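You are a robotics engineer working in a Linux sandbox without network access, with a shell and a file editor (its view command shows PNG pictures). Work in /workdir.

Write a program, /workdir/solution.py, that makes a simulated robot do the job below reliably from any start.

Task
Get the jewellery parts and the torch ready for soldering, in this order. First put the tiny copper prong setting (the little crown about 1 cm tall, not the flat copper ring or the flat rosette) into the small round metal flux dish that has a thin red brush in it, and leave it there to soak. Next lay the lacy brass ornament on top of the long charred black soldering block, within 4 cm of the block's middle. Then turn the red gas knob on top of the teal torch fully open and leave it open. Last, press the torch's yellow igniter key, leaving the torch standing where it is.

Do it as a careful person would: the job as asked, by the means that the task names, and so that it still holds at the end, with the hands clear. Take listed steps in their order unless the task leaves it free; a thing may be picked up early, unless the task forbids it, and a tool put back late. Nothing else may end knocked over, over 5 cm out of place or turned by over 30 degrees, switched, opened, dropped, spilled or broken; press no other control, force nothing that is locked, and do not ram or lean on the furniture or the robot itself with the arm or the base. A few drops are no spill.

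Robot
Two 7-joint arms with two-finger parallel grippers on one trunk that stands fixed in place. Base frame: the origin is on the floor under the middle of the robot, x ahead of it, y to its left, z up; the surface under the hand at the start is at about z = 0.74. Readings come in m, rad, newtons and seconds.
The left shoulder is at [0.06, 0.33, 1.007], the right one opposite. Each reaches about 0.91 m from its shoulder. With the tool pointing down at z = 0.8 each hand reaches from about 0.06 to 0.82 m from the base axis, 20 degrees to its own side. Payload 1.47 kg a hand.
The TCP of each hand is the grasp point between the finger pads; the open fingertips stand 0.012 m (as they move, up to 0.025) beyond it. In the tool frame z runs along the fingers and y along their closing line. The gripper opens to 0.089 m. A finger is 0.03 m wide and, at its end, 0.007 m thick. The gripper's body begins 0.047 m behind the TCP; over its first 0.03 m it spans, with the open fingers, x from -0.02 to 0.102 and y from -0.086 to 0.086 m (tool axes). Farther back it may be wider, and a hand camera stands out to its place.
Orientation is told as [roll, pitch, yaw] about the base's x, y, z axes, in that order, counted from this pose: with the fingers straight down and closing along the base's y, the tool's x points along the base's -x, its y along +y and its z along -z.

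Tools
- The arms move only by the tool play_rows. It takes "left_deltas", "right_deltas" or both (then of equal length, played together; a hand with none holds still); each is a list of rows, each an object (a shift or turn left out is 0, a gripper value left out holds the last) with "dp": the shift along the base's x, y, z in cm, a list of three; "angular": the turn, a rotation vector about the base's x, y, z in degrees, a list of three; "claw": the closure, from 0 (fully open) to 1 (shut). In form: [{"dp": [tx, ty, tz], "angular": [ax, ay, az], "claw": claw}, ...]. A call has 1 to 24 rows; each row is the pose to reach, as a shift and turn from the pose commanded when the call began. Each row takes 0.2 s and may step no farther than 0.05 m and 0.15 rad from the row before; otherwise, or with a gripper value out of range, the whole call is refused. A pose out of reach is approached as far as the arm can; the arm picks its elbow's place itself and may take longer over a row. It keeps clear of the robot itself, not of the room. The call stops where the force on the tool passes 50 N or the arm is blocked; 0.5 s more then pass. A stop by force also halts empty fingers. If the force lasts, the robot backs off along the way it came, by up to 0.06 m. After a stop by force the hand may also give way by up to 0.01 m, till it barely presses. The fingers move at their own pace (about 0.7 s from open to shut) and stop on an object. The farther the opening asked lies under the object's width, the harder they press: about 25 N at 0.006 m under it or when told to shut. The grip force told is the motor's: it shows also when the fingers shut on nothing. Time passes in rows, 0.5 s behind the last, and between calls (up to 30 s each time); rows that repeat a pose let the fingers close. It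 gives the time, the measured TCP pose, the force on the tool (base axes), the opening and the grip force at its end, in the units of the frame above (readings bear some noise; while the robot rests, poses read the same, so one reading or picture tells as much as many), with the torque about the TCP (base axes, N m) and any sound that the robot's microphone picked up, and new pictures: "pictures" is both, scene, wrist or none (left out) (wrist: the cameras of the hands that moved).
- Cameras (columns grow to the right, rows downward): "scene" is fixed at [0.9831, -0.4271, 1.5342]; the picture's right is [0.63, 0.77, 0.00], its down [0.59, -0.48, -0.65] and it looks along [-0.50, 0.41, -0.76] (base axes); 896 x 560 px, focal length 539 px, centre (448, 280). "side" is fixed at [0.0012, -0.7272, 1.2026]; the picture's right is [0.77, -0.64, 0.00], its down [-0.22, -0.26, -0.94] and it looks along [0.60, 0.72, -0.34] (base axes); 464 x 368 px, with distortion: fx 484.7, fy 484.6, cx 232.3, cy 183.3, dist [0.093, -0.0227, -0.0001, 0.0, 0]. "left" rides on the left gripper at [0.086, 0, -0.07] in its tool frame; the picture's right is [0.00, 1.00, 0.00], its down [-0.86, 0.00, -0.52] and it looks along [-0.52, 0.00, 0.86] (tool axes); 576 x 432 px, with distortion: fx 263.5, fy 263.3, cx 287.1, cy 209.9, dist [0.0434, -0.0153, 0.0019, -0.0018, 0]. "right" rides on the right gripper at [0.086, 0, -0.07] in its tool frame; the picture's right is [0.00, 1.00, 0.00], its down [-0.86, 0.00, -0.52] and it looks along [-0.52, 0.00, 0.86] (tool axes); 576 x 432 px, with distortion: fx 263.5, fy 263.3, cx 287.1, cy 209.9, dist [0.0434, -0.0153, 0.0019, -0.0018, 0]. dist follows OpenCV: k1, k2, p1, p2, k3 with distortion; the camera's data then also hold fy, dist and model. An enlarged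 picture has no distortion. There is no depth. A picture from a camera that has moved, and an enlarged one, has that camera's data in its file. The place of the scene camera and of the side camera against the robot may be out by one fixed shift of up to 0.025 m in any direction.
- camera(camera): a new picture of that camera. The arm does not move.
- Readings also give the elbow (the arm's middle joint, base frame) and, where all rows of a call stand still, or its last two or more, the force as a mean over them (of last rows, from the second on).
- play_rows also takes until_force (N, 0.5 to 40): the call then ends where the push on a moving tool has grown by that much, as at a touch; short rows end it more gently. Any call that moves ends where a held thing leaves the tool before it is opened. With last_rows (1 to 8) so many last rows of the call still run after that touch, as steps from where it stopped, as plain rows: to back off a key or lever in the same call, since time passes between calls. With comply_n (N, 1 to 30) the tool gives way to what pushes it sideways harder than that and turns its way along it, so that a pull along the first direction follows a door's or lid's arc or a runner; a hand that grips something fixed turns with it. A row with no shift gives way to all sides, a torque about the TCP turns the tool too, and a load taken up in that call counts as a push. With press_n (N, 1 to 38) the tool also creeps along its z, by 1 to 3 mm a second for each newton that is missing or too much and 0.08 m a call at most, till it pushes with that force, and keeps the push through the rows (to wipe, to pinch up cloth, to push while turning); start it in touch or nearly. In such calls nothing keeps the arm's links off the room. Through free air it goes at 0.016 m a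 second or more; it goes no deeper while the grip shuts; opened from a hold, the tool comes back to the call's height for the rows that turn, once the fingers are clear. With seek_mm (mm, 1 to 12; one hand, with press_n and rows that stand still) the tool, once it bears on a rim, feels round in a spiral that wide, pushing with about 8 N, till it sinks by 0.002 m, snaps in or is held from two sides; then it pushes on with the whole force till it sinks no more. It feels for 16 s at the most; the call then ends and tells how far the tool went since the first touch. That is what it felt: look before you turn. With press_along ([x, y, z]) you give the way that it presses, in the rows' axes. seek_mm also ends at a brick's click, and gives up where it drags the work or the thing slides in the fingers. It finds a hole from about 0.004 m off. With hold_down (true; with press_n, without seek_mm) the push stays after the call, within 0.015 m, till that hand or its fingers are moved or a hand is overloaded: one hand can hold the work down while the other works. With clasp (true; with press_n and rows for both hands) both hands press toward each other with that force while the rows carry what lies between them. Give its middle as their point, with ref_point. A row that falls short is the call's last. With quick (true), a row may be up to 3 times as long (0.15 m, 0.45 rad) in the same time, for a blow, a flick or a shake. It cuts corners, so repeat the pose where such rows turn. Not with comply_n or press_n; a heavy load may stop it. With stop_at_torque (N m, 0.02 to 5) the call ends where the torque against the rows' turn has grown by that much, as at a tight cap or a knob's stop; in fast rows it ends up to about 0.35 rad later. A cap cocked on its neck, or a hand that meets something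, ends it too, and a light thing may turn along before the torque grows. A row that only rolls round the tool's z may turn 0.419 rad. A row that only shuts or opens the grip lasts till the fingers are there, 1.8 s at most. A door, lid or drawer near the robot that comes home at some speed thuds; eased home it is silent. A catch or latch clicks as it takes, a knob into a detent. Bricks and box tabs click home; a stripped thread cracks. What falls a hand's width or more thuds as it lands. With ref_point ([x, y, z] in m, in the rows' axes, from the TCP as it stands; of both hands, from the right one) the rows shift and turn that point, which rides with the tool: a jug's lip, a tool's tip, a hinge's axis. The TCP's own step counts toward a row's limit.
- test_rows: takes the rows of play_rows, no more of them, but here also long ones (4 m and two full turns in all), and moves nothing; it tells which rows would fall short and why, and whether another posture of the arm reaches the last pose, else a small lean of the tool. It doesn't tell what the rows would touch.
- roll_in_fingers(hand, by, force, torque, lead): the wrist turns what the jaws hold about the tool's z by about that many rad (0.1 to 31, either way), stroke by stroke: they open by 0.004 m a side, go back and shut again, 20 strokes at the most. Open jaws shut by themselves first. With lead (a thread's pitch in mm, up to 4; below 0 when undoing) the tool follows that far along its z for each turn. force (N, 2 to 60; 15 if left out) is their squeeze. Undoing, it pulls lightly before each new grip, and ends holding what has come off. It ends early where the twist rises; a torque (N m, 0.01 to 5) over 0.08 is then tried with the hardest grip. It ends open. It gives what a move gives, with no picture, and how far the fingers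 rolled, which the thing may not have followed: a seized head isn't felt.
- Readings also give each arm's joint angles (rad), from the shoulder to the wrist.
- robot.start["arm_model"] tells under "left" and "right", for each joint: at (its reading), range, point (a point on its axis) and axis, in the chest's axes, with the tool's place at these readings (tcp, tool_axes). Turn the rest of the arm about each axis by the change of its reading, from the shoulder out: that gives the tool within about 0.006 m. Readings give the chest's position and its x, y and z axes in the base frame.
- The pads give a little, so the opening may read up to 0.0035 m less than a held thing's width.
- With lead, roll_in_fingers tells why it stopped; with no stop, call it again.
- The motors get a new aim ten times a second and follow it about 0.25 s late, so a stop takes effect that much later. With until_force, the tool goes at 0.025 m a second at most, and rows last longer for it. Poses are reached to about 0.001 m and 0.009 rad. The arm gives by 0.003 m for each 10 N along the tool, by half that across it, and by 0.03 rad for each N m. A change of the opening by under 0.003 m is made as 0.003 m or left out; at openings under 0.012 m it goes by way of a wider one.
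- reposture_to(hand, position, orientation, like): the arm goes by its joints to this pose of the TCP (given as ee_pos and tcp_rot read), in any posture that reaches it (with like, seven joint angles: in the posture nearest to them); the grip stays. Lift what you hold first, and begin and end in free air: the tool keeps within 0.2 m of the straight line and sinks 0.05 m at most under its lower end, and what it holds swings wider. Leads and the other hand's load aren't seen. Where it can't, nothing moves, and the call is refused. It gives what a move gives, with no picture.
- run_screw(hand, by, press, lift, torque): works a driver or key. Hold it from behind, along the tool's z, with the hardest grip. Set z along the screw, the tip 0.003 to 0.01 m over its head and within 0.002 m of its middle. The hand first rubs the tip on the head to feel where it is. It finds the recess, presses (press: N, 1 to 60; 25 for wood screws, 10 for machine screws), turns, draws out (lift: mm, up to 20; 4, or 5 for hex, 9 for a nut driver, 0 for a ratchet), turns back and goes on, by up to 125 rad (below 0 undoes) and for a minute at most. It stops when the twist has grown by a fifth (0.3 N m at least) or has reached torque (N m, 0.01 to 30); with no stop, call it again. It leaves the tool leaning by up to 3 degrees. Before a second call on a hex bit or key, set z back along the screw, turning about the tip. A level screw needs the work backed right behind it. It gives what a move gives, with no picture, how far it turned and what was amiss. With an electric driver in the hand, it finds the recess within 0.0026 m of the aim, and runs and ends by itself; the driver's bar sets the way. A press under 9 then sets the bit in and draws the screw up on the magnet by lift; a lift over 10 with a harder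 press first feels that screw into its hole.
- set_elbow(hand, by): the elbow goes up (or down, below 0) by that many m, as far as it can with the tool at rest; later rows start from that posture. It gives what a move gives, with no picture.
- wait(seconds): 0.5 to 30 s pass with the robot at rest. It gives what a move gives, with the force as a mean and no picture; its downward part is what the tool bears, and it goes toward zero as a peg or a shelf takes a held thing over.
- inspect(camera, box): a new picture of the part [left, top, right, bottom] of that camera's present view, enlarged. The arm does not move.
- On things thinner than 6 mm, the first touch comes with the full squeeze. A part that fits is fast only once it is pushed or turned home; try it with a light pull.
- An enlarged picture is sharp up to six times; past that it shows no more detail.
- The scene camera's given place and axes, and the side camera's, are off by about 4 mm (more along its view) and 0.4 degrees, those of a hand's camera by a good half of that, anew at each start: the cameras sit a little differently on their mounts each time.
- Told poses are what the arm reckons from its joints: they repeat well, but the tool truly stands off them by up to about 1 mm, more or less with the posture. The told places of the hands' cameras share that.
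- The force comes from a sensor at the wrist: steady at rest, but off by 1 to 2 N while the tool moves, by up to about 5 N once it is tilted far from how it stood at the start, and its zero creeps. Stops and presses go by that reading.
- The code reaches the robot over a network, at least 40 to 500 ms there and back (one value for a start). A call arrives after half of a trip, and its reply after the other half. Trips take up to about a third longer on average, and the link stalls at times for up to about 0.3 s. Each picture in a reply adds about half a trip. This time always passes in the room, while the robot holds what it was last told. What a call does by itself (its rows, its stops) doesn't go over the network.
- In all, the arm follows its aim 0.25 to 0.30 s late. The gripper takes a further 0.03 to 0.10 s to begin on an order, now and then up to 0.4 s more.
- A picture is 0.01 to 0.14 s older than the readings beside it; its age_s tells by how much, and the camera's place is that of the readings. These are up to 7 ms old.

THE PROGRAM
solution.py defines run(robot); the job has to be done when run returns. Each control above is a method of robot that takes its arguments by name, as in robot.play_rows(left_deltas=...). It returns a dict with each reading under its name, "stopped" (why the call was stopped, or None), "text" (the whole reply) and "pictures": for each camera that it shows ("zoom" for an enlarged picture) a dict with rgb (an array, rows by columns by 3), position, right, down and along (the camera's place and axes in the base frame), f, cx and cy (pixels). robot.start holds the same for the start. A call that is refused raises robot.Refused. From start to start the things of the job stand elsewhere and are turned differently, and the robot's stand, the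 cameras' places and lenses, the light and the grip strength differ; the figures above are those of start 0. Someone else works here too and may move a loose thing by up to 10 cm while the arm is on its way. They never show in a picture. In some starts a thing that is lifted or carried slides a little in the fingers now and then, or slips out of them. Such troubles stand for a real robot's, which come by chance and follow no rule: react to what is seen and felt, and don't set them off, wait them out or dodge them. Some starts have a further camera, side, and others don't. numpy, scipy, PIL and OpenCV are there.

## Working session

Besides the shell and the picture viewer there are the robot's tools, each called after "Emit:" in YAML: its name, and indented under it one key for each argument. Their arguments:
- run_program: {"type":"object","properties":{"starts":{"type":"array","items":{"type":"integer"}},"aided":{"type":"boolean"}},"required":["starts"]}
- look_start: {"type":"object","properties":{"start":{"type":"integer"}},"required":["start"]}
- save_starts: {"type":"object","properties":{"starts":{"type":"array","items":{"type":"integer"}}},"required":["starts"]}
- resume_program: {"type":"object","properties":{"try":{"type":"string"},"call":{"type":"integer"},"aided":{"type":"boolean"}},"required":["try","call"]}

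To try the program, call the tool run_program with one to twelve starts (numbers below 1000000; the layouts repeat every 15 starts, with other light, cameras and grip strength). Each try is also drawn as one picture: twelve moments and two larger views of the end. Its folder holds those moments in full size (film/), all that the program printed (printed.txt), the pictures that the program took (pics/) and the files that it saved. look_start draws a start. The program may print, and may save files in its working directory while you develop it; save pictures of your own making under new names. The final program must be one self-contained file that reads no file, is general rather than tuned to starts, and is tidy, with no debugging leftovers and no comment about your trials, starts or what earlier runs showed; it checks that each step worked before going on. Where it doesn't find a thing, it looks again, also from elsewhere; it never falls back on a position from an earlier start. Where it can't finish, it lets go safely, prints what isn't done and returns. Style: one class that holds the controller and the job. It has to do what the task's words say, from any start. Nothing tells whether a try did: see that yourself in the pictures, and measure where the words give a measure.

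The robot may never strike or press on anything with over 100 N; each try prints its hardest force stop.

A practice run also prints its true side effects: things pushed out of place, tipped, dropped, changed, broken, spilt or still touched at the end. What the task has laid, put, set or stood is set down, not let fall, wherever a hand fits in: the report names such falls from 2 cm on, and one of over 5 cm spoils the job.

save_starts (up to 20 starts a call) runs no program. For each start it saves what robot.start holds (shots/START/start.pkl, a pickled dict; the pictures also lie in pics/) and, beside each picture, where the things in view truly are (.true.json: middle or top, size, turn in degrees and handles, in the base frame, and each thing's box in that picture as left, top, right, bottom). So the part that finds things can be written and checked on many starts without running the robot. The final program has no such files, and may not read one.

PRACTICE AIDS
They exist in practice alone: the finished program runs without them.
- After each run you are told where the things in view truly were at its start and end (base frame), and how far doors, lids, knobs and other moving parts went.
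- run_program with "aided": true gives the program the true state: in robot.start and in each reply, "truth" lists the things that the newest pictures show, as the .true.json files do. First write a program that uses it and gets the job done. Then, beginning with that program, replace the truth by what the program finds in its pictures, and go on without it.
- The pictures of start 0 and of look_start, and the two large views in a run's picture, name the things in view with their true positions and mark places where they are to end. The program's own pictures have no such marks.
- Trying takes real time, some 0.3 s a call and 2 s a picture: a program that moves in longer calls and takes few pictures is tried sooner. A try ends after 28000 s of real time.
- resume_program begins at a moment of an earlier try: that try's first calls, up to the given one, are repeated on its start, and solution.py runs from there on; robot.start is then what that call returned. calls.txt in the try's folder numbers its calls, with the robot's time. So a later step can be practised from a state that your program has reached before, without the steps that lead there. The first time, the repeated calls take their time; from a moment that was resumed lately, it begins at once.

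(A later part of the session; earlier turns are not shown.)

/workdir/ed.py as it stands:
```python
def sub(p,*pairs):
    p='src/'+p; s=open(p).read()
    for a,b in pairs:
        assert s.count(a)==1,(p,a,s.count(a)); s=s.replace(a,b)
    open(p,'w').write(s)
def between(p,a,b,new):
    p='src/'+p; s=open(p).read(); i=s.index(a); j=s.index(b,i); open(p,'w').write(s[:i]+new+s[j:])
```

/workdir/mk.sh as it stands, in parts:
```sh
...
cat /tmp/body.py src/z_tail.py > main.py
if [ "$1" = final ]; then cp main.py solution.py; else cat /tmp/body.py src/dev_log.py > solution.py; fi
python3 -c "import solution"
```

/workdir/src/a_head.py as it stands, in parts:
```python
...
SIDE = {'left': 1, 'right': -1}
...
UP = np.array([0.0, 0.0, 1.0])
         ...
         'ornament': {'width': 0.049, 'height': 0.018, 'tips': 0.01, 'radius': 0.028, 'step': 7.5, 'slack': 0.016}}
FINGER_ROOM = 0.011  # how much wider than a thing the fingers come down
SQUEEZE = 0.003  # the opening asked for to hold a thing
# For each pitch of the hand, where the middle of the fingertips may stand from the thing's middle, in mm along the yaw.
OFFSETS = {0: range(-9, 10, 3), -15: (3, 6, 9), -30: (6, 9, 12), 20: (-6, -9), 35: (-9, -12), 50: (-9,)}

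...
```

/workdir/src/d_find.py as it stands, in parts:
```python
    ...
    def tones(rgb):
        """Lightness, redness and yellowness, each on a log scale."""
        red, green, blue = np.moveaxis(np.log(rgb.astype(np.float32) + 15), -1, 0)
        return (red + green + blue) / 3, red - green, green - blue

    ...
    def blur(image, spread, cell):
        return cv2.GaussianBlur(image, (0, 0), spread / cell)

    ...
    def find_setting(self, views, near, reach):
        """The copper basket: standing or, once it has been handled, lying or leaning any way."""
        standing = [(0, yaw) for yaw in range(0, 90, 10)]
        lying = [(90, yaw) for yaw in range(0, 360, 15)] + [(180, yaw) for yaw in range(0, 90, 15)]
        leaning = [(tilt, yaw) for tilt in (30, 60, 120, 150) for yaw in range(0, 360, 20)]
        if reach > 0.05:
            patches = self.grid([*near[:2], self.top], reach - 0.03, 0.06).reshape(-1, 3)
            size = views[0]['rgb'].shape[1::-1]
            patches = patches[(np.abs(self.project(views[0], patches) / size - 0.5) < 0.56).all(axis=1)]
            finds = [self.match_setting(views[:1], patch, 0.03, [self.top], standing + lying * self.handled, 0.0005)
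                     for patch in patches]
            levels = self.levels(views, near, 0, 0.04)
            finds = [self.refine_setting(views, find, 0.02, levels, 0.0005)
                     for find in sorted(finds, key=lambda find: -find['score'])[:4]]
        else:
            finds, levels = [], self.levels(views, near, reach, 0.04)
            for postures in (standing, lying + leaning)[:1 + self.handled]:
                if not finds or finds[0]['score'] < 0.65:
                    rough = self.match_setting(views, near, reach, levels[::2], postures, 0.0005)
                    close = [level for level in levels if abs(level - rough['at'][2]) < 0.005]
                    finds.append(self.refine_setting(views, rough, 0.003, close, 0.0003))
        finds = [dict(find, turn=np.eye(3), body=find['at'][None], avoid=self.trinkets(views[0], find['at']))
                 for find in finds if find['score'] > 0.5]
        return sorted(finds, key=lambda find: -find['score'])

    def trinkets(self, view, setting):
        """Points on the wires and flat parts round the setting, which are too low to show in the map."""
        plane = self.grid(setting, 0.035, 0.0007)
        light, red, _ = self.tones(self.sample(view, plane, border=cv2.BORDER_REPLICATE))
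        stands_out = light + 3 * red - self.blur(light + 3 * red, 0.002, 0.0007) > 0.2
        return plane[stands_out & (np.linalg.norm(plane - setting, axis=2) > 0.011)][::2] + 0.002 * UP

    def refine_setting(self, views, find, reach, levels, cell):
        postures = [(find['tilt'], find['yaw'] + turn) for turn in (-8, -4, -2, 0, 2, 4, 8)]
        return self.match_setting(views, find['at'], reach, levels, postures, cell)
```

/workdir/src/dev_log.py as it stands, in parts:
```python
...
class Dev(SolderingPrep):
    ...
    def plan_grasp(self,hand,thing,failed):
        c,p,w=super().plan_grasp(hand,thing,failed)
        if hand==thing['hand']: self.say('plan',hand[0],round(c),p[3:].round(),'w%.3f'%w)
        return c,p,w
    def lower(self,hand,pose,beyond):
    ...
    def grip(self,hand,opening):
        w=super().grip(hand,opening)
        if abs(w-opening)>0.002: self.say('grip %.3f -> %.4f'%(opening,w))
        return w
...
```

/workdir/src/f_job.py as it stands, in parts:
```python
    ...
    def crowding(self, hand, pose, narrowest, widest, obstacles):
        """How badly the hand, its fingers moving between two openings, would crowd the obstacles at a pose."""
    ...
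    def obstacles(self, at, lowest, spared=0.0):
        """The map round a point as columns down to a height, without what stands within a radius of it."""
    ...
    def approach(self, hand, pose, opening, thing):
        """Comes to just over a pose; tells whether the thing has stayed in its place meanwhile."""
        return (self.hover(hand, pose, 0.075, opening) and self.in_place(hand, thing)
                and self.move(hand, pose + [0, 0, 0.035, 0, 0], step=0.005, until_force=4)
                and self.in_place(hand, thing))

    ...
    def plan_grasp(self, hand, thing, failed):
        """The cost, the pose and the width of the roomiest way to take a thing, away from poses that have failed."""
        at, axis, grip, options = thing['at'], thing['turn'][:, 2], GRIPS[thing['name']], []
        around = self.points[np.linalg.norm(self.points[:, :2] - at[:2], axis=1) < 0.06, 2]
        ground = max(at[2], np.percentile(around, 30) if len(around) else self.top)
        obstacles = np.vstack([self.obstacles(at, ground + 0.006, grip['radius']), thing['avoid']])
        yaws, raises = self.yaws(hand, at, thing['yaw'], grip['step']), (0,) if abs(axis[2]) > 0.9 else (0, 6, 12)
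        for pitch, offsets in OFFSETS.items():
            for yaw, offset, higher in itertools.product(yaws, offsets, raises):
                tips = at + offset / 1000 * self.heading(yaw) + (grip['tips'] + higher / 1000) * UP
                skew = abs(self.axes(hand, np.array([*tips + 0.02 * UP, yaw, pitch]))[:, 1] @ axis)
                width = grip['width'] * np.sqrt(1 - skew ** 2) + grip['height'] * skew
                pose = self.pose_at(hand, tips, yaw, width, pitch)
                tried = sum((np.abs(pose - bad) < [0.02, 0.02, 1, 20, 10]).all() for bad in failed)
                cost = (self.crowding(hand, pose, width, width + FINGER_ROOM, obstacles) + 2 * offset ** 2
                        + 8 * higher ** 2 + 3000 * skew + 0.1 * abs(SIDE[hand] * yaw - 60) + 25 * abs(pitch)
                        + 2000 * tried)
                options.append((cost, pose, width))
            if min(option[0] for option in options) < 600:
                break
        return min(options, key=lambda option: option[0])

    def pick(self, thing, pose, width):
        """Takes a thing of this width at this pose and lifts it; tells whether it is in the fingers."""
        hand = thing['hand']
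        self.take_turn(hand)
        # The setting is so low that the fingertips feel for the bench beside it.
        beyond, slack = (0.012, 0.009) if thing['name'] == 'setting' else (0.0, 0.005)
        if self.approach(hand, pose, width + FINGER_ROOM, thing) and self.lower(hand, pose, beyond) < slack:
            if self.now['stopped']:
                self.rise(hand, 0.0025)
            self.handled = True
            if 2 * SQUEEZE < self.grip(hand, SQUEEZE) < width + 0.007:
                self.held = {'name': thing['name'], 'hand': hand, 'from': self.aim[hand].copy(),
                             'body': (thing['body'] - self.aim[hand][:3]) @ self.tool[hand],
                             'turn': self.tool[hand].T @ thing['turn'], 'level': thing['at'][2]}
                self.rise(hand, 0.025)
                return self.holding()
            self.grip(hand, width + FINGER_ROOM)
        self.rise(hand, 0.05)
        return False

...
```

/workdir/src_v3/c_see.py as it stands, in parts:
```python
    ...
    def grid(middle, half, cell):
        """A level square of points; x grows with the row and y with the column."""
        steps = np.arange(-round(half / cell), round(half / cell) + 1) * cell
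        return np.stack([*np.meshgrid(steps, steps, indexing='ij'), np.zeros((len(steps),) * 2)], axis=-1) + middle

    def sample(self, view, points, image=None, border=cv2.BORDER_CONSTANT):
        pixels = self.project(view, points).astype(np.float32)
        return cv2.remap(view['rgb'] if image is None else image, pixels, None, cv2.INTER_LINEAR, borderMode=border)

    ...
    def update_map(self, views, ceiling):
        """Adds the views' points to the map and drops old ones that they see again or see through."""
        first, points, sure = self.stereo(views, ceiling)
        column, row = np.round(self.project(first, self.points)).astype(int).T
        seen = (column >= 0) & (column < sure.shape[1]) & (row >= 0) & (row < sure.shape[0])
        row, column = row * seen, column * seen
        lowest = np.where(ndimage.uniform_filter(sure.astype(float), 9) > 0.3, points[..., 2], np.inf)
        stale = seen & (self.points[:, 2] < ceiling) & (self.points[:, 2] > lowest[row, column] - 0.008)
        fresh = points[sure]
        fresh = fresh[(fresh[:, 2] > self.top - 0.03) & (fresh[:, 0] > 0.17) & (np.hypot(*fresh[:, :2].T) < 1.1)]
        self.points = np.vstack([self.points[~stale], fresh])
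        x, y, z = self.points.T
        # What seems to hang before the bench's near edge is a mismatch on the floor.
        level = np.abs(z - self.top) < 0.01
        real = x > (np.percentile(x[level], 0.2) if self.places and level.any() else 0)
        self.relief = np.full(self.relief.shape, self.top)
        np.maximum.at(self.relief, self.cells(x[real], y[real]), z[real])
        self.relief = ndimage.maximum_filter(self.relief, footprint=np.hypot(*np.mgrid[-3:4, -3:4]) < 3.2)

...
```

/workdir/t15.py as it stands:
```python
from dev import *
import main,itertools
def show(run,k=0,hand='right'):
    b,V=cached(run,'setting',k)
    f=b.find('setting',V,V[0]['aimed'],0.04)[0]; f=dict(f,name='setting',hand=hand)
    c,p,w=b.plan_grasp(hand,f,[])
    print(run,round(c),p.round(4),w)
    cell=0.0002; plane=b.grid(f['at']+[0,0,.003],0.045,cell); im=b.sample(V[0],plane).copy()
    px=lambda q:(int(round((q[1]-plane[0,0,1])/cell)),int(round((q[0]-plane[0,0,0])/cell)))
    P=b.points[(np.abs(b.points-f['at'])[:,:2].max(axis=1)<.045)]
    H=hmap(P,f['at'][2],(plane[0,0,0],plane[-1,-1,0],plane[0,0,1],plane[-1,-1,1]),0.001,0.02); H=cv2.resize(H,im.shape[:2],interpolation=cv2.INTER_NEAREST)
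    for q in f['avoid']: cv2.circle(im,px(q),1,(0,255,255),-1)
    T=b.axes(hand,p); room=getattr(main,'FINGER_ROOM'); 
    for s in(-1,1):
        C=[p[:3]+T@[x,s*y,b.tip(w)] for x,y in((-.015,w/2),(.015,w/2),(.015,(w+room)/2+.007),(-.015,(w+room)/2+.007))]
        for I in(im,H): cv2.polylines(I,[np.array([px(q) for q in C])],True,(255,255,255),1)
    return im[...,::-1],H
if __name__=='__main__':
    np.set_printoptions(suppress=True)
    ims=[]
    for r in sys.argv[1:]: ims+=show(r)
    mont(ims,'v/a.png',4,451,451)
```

View /workdir/v/a.png

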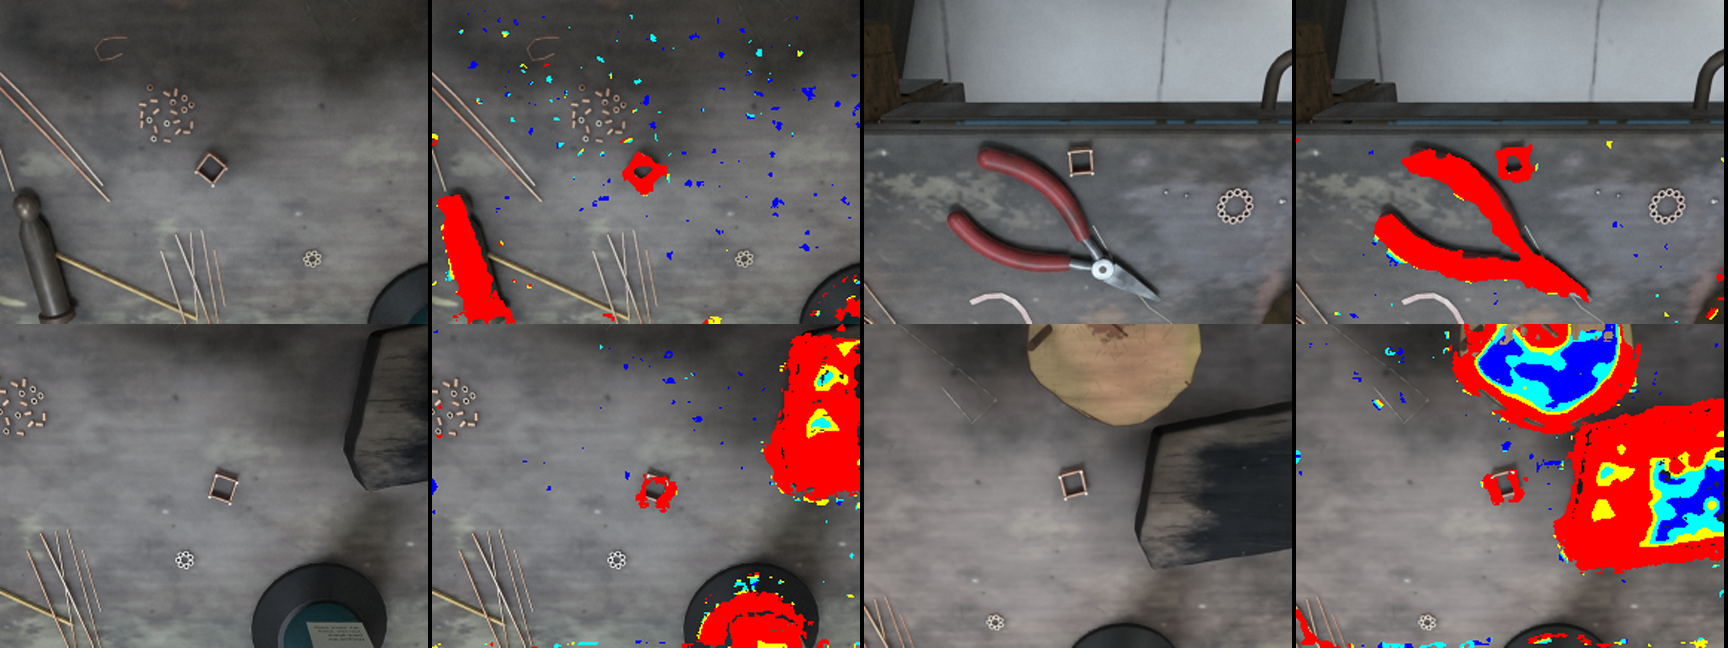

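```bash
cd /workdir; cat > /tmp/e.py <<'EOF'
from ed import *
sub('c_see.py',("""        fresh = points[sure]
""","""        # Low specks that stand out from all round them are noise on the bare bench.
        usual = ndimage.median_filter(points[..., 2], 9)
        fresh = points[sure & (points[..., 2] < usual + 0.002) | sure & (points[..., 2] > self.top + 0.015)]
"""))
sub('c_see.py',("fresh = points[sure & (points[..., 2] < usual + 0.002) | sure & (points[..., 2] > self.top + 0.015)]","fresh = points[sure & ((points[..., 2] < usual + 0.002) | (points[..., 2] > self.top + 0.015))]"))
between('d_find.py','    def trinkets(','    def refine_setting(','''    def trinkets(self, views, setting):
        """Points on the wires and beads round the setting, which are too low to show in the map."""
        plane, shows = self.grid(setting + 0.001 * UP, 0.035, 0.0004), []
        for view in views:
            light, red, _ = self.tones(self.sample(view, plane, border=cv2.BORDER_REPLICATE))
            shows.append(ndimage.maximum_filter(light + 3 * red - self.blur(light + 3 * red, 0.002, 0.0004), 3))
        return plane[(np.min(shows, axis=0) > 0.2) & (np.linalg.norm(plane - setting, axis=2) > 0.011)] + 0.001 * UP

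''')
sub('d_find.py',("self.trinkets(views[0], ","self.trinkets(views, "))
sub('a_head.py',("FINGER_ROOM = 0.011  # how much wider than a thing the fingers come down","FINGER_ROOMS = (0.011, 0.007)  # how much wider than a thing the fingers come down: as a rule, and in a tight place"))
sub('f_job.py',
('''"""The cost, the pose and the width of the roomiest way to take a thing, away from poses that have failed."""''','''"""The roomiest way to take a thing, away from poses that have failed: cost, pose, width gripped, opening."""'''),
("for yaw, offset, higher in itertools.product(yaws, offsets, raises):","for yaw, offset, higher, room in itertools.product(yaws, offsets, raises, FINGER_ROOMS):"),
("""                cost = (self.crowding(hand, pose, width, width + FINGER_ROOM, obstacles) + 2 * offset ** 2
                        + 8 * higher ** 2 + 3000 * skew + 0.1 * abs(SIDE[hand] * yaw - 60) + 25 * abs(pitch)
                        + 2000 * tried)
                options.append((cost, pose, width))""","""                cost = (self.crowding(hand, pose, width, width + room, obstacles) + 150 * (room < FINGER_ROOMS[0])
                        + 2 * offset ** 2 + 8 * higher ** 2 + 3000 * skew + 25 * abs(pitch) + 2000 * tried
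                        + 0.1 * abs(SIDE[hand] * yaw - 60))
                options.append((cost, pose, width, width + room))"""),
("def pick(self, thing, pose, width):","def pick(self, thing, pose, width, opening):"),
("self.approach(hand, pose, width + FINGER_ROOM, thing)","self.approach(hand, pose, opening, thing)"),
("self.grip(hand, width + FINGER_ROOM)","self.grip(hand, opening)"))
sub('dev_log.py',("c,p,w=super().plan_grasp(hand,thing,failed)","c,p,w,o=super().plan_grasp(hand,thing,failed)"),("'w%.3f'%w)\n        return c,p,w","'w%.3f+%.0f'%(w,1000*(o-w)))\n        return c,p,w,o"))
EOF
python3 /tmp/e.py; rm -f /tmp/cache_*; sed -i 's/c,p,w=b.plan_grasp(hand,f,\[\])/t=time.time(); c,p,w,o=b.plan_grasp(hand,f,[]); t=time.time()-t/; s/print(run,round(c),p.round(4),w)/print(run,round(c),p.round(4),round(w,4),round(o-w,3),"%.1fs"%t)/; s/room=getattr(main,.FINGER_ROOM.)/room=o-w/' t15.py; python3 t15.py 017_start50 016_start50 016_start45 013_start35 011_start0 016_start49
```

```text
017_start50 25 [   0.49     -0.0847    0.7666 -128.        0.    ] 0.011 0.011 0.0s
016_start50 27 [   0.4913   -0.0826    0.7661 -128.        0.    ] 0.011 0.011 0.0s
016_start45 537 [  0.3629  -0.097    0.7676 -84.       0.    ] 0.011 0.007 0.0s
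013_start35 32 [   0.4907   -0.0826    0.7641 -128.        0.    ] 0.011 0.011 0.1s
011_start0 458 [  0.3616  -0.1006   0.7722 -86.     -15.    ] 0.011 0.011 0.1s
016_start49 599 [   0.4028    0.0024    0.7708 -124.       20.    ] 0.011 0.011 0.1s
```

View /workdir/v/a.png

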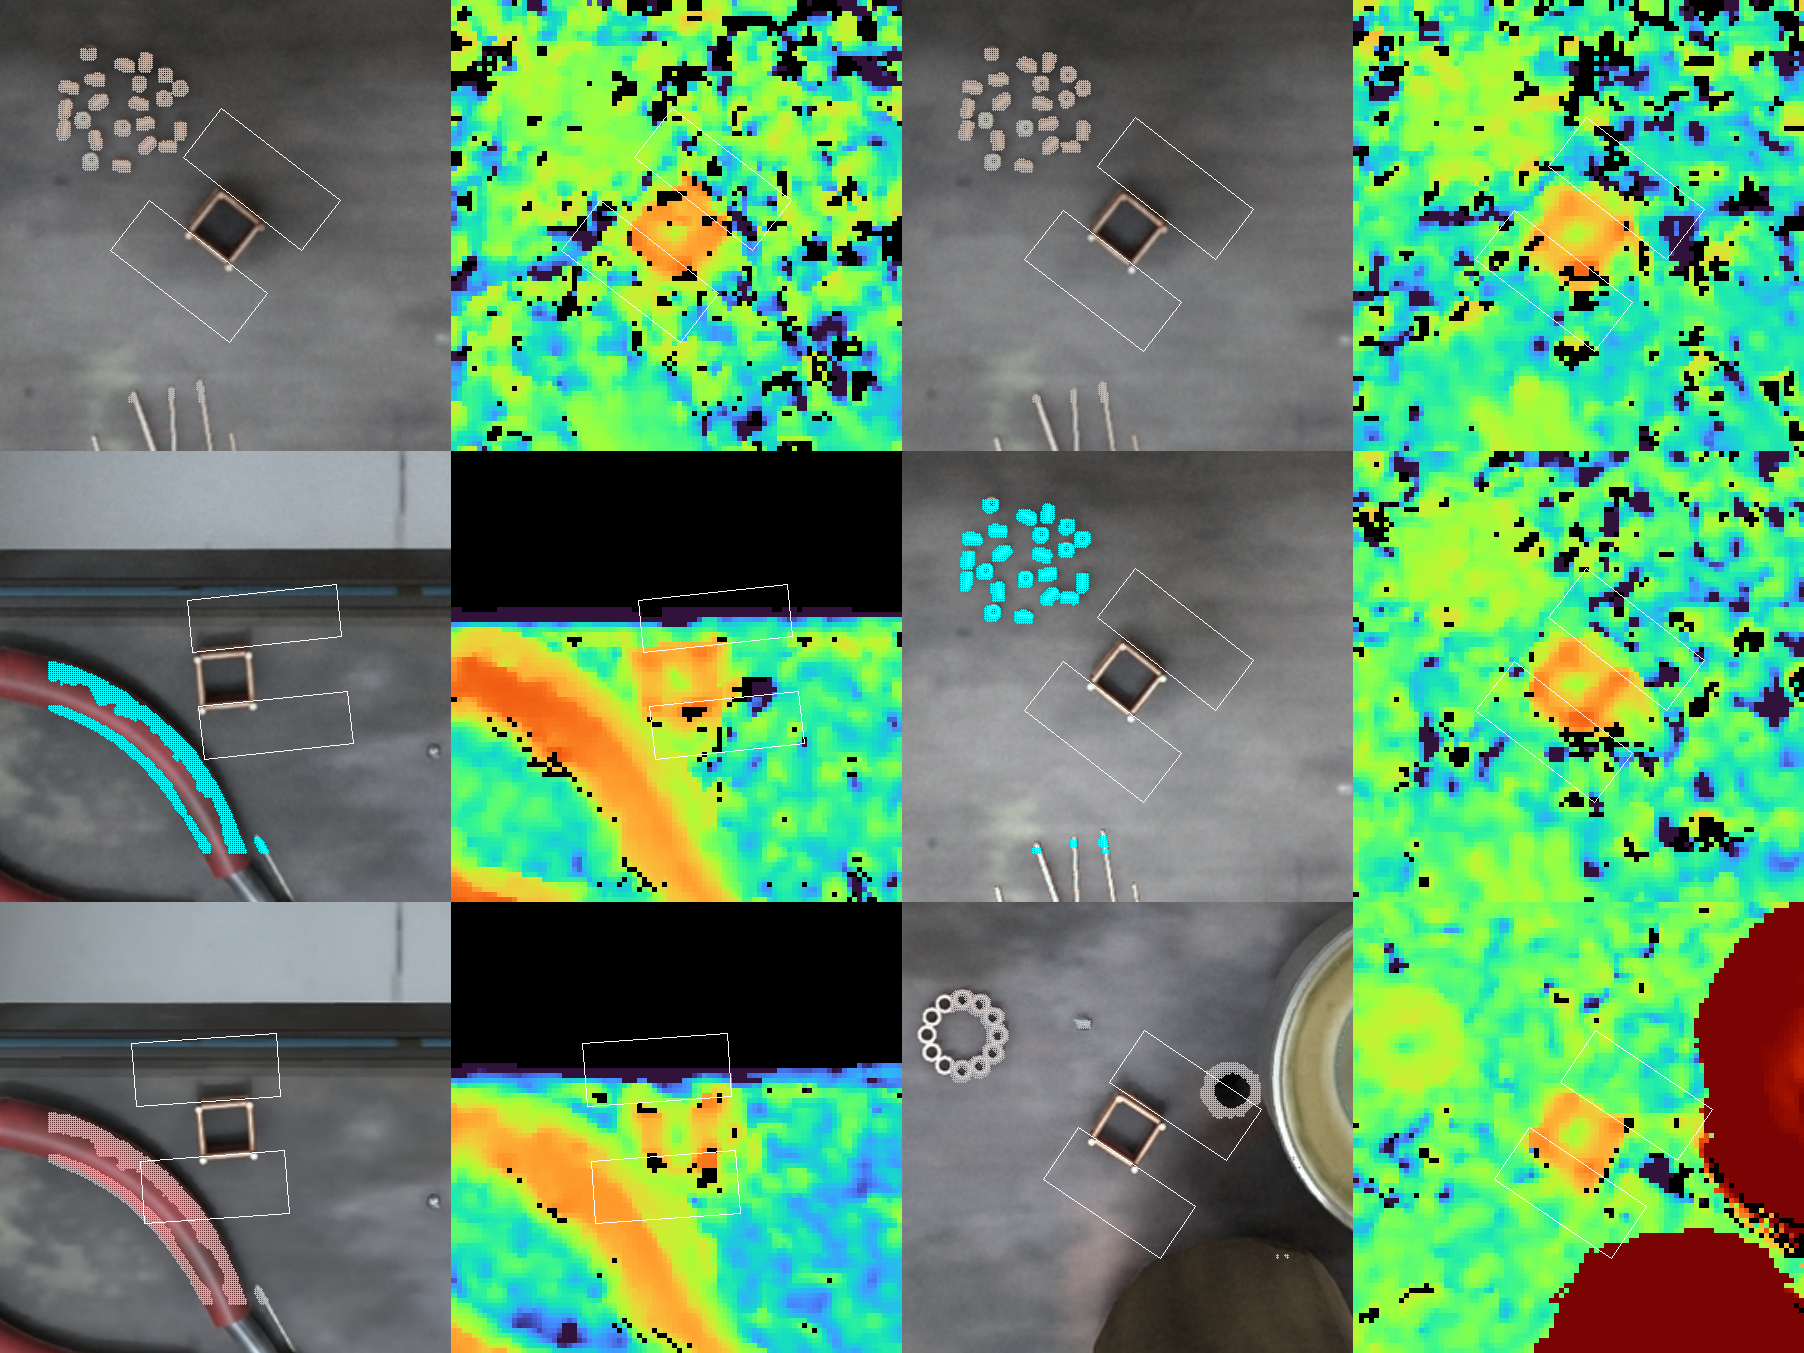

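```bash
cd /workdir; cat > /tmp/e.py <<'EOF'
from ed import *
sub('d_find.py',("> 0.011)] + 0.001 * UP","> 0.011)] + 0.0035 * UP"))
sub('f_job.py',
("        obstacles = np.vstack([self.obstacles(at, ground + 0.006, grip['radius']), thing['avoid']])\n","        obstacles = self.obstacles(at, ground + 0.006, grip['radius'])\n"),
("""                cost = (self.crowding(hand, pose, width, width + room, obstacles) + 150 * (room < FINGER_ROOMS[0])
                        + 2 * offset ** 2 + 8 * higher ** 2 + 3000 * skew + 25 * abs(pitch) + 2000 * tried
                        + 0.1 * abs(SIDE[hand] * yaw - 60))
""","""                solid, loose = (self.crowding(hand, pose, width, width + room, points)
                                for points in (obstacles, thing['avoid']))
                cost = (solid + 800 * np.tanh(loose / 200) + 150 * (room < FINGER_ROOMS[0]) + 2000 * tried
                        + 2 * offset ** 2 + 8 * higher ** 2 + 3000 * skew + 25 * abs(pitch)
                        + 0.1 * abs(SIDE[hand] * yaw - 60))
"""))
sub('a_head.py',("OFFSETS = {0: range(-9, 10, 3),","OFFSETS = {0: range(-12, 13, 3),"))
EOF
python3 /tmp/e.py; python3 t15.py 017_start50 016_start50 016_start45 013_start35 011_start0 016_start49; ./mk.sh
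```

```text
017_start50 26 [   0.4918   -0.0823    0.7666 -128.        0.    ] 0.011 0.011 0.1s
016_start50 27 [   0.4913   -0.0826    0.7661 -128.        0.    ] 0.011 0.011 0.1s
016_start45 398 [  0.3625  -0.0941   0.7676 -84.       0.    ] 0.011 0.011 0.1s
013_start35 32 [   0.4907   -0.0826    0.7641 -128.        0.    ] 0.011 0.011 0.1s
011_start0 521 [  0.361   -0.092    0.7691 -86.       0.    ] 0.011 0.007 0.1s
016_start49 603 [   0.4028    0.0024    0.7708 -124.       20.    ] 0.011 0.011 0.1s
```

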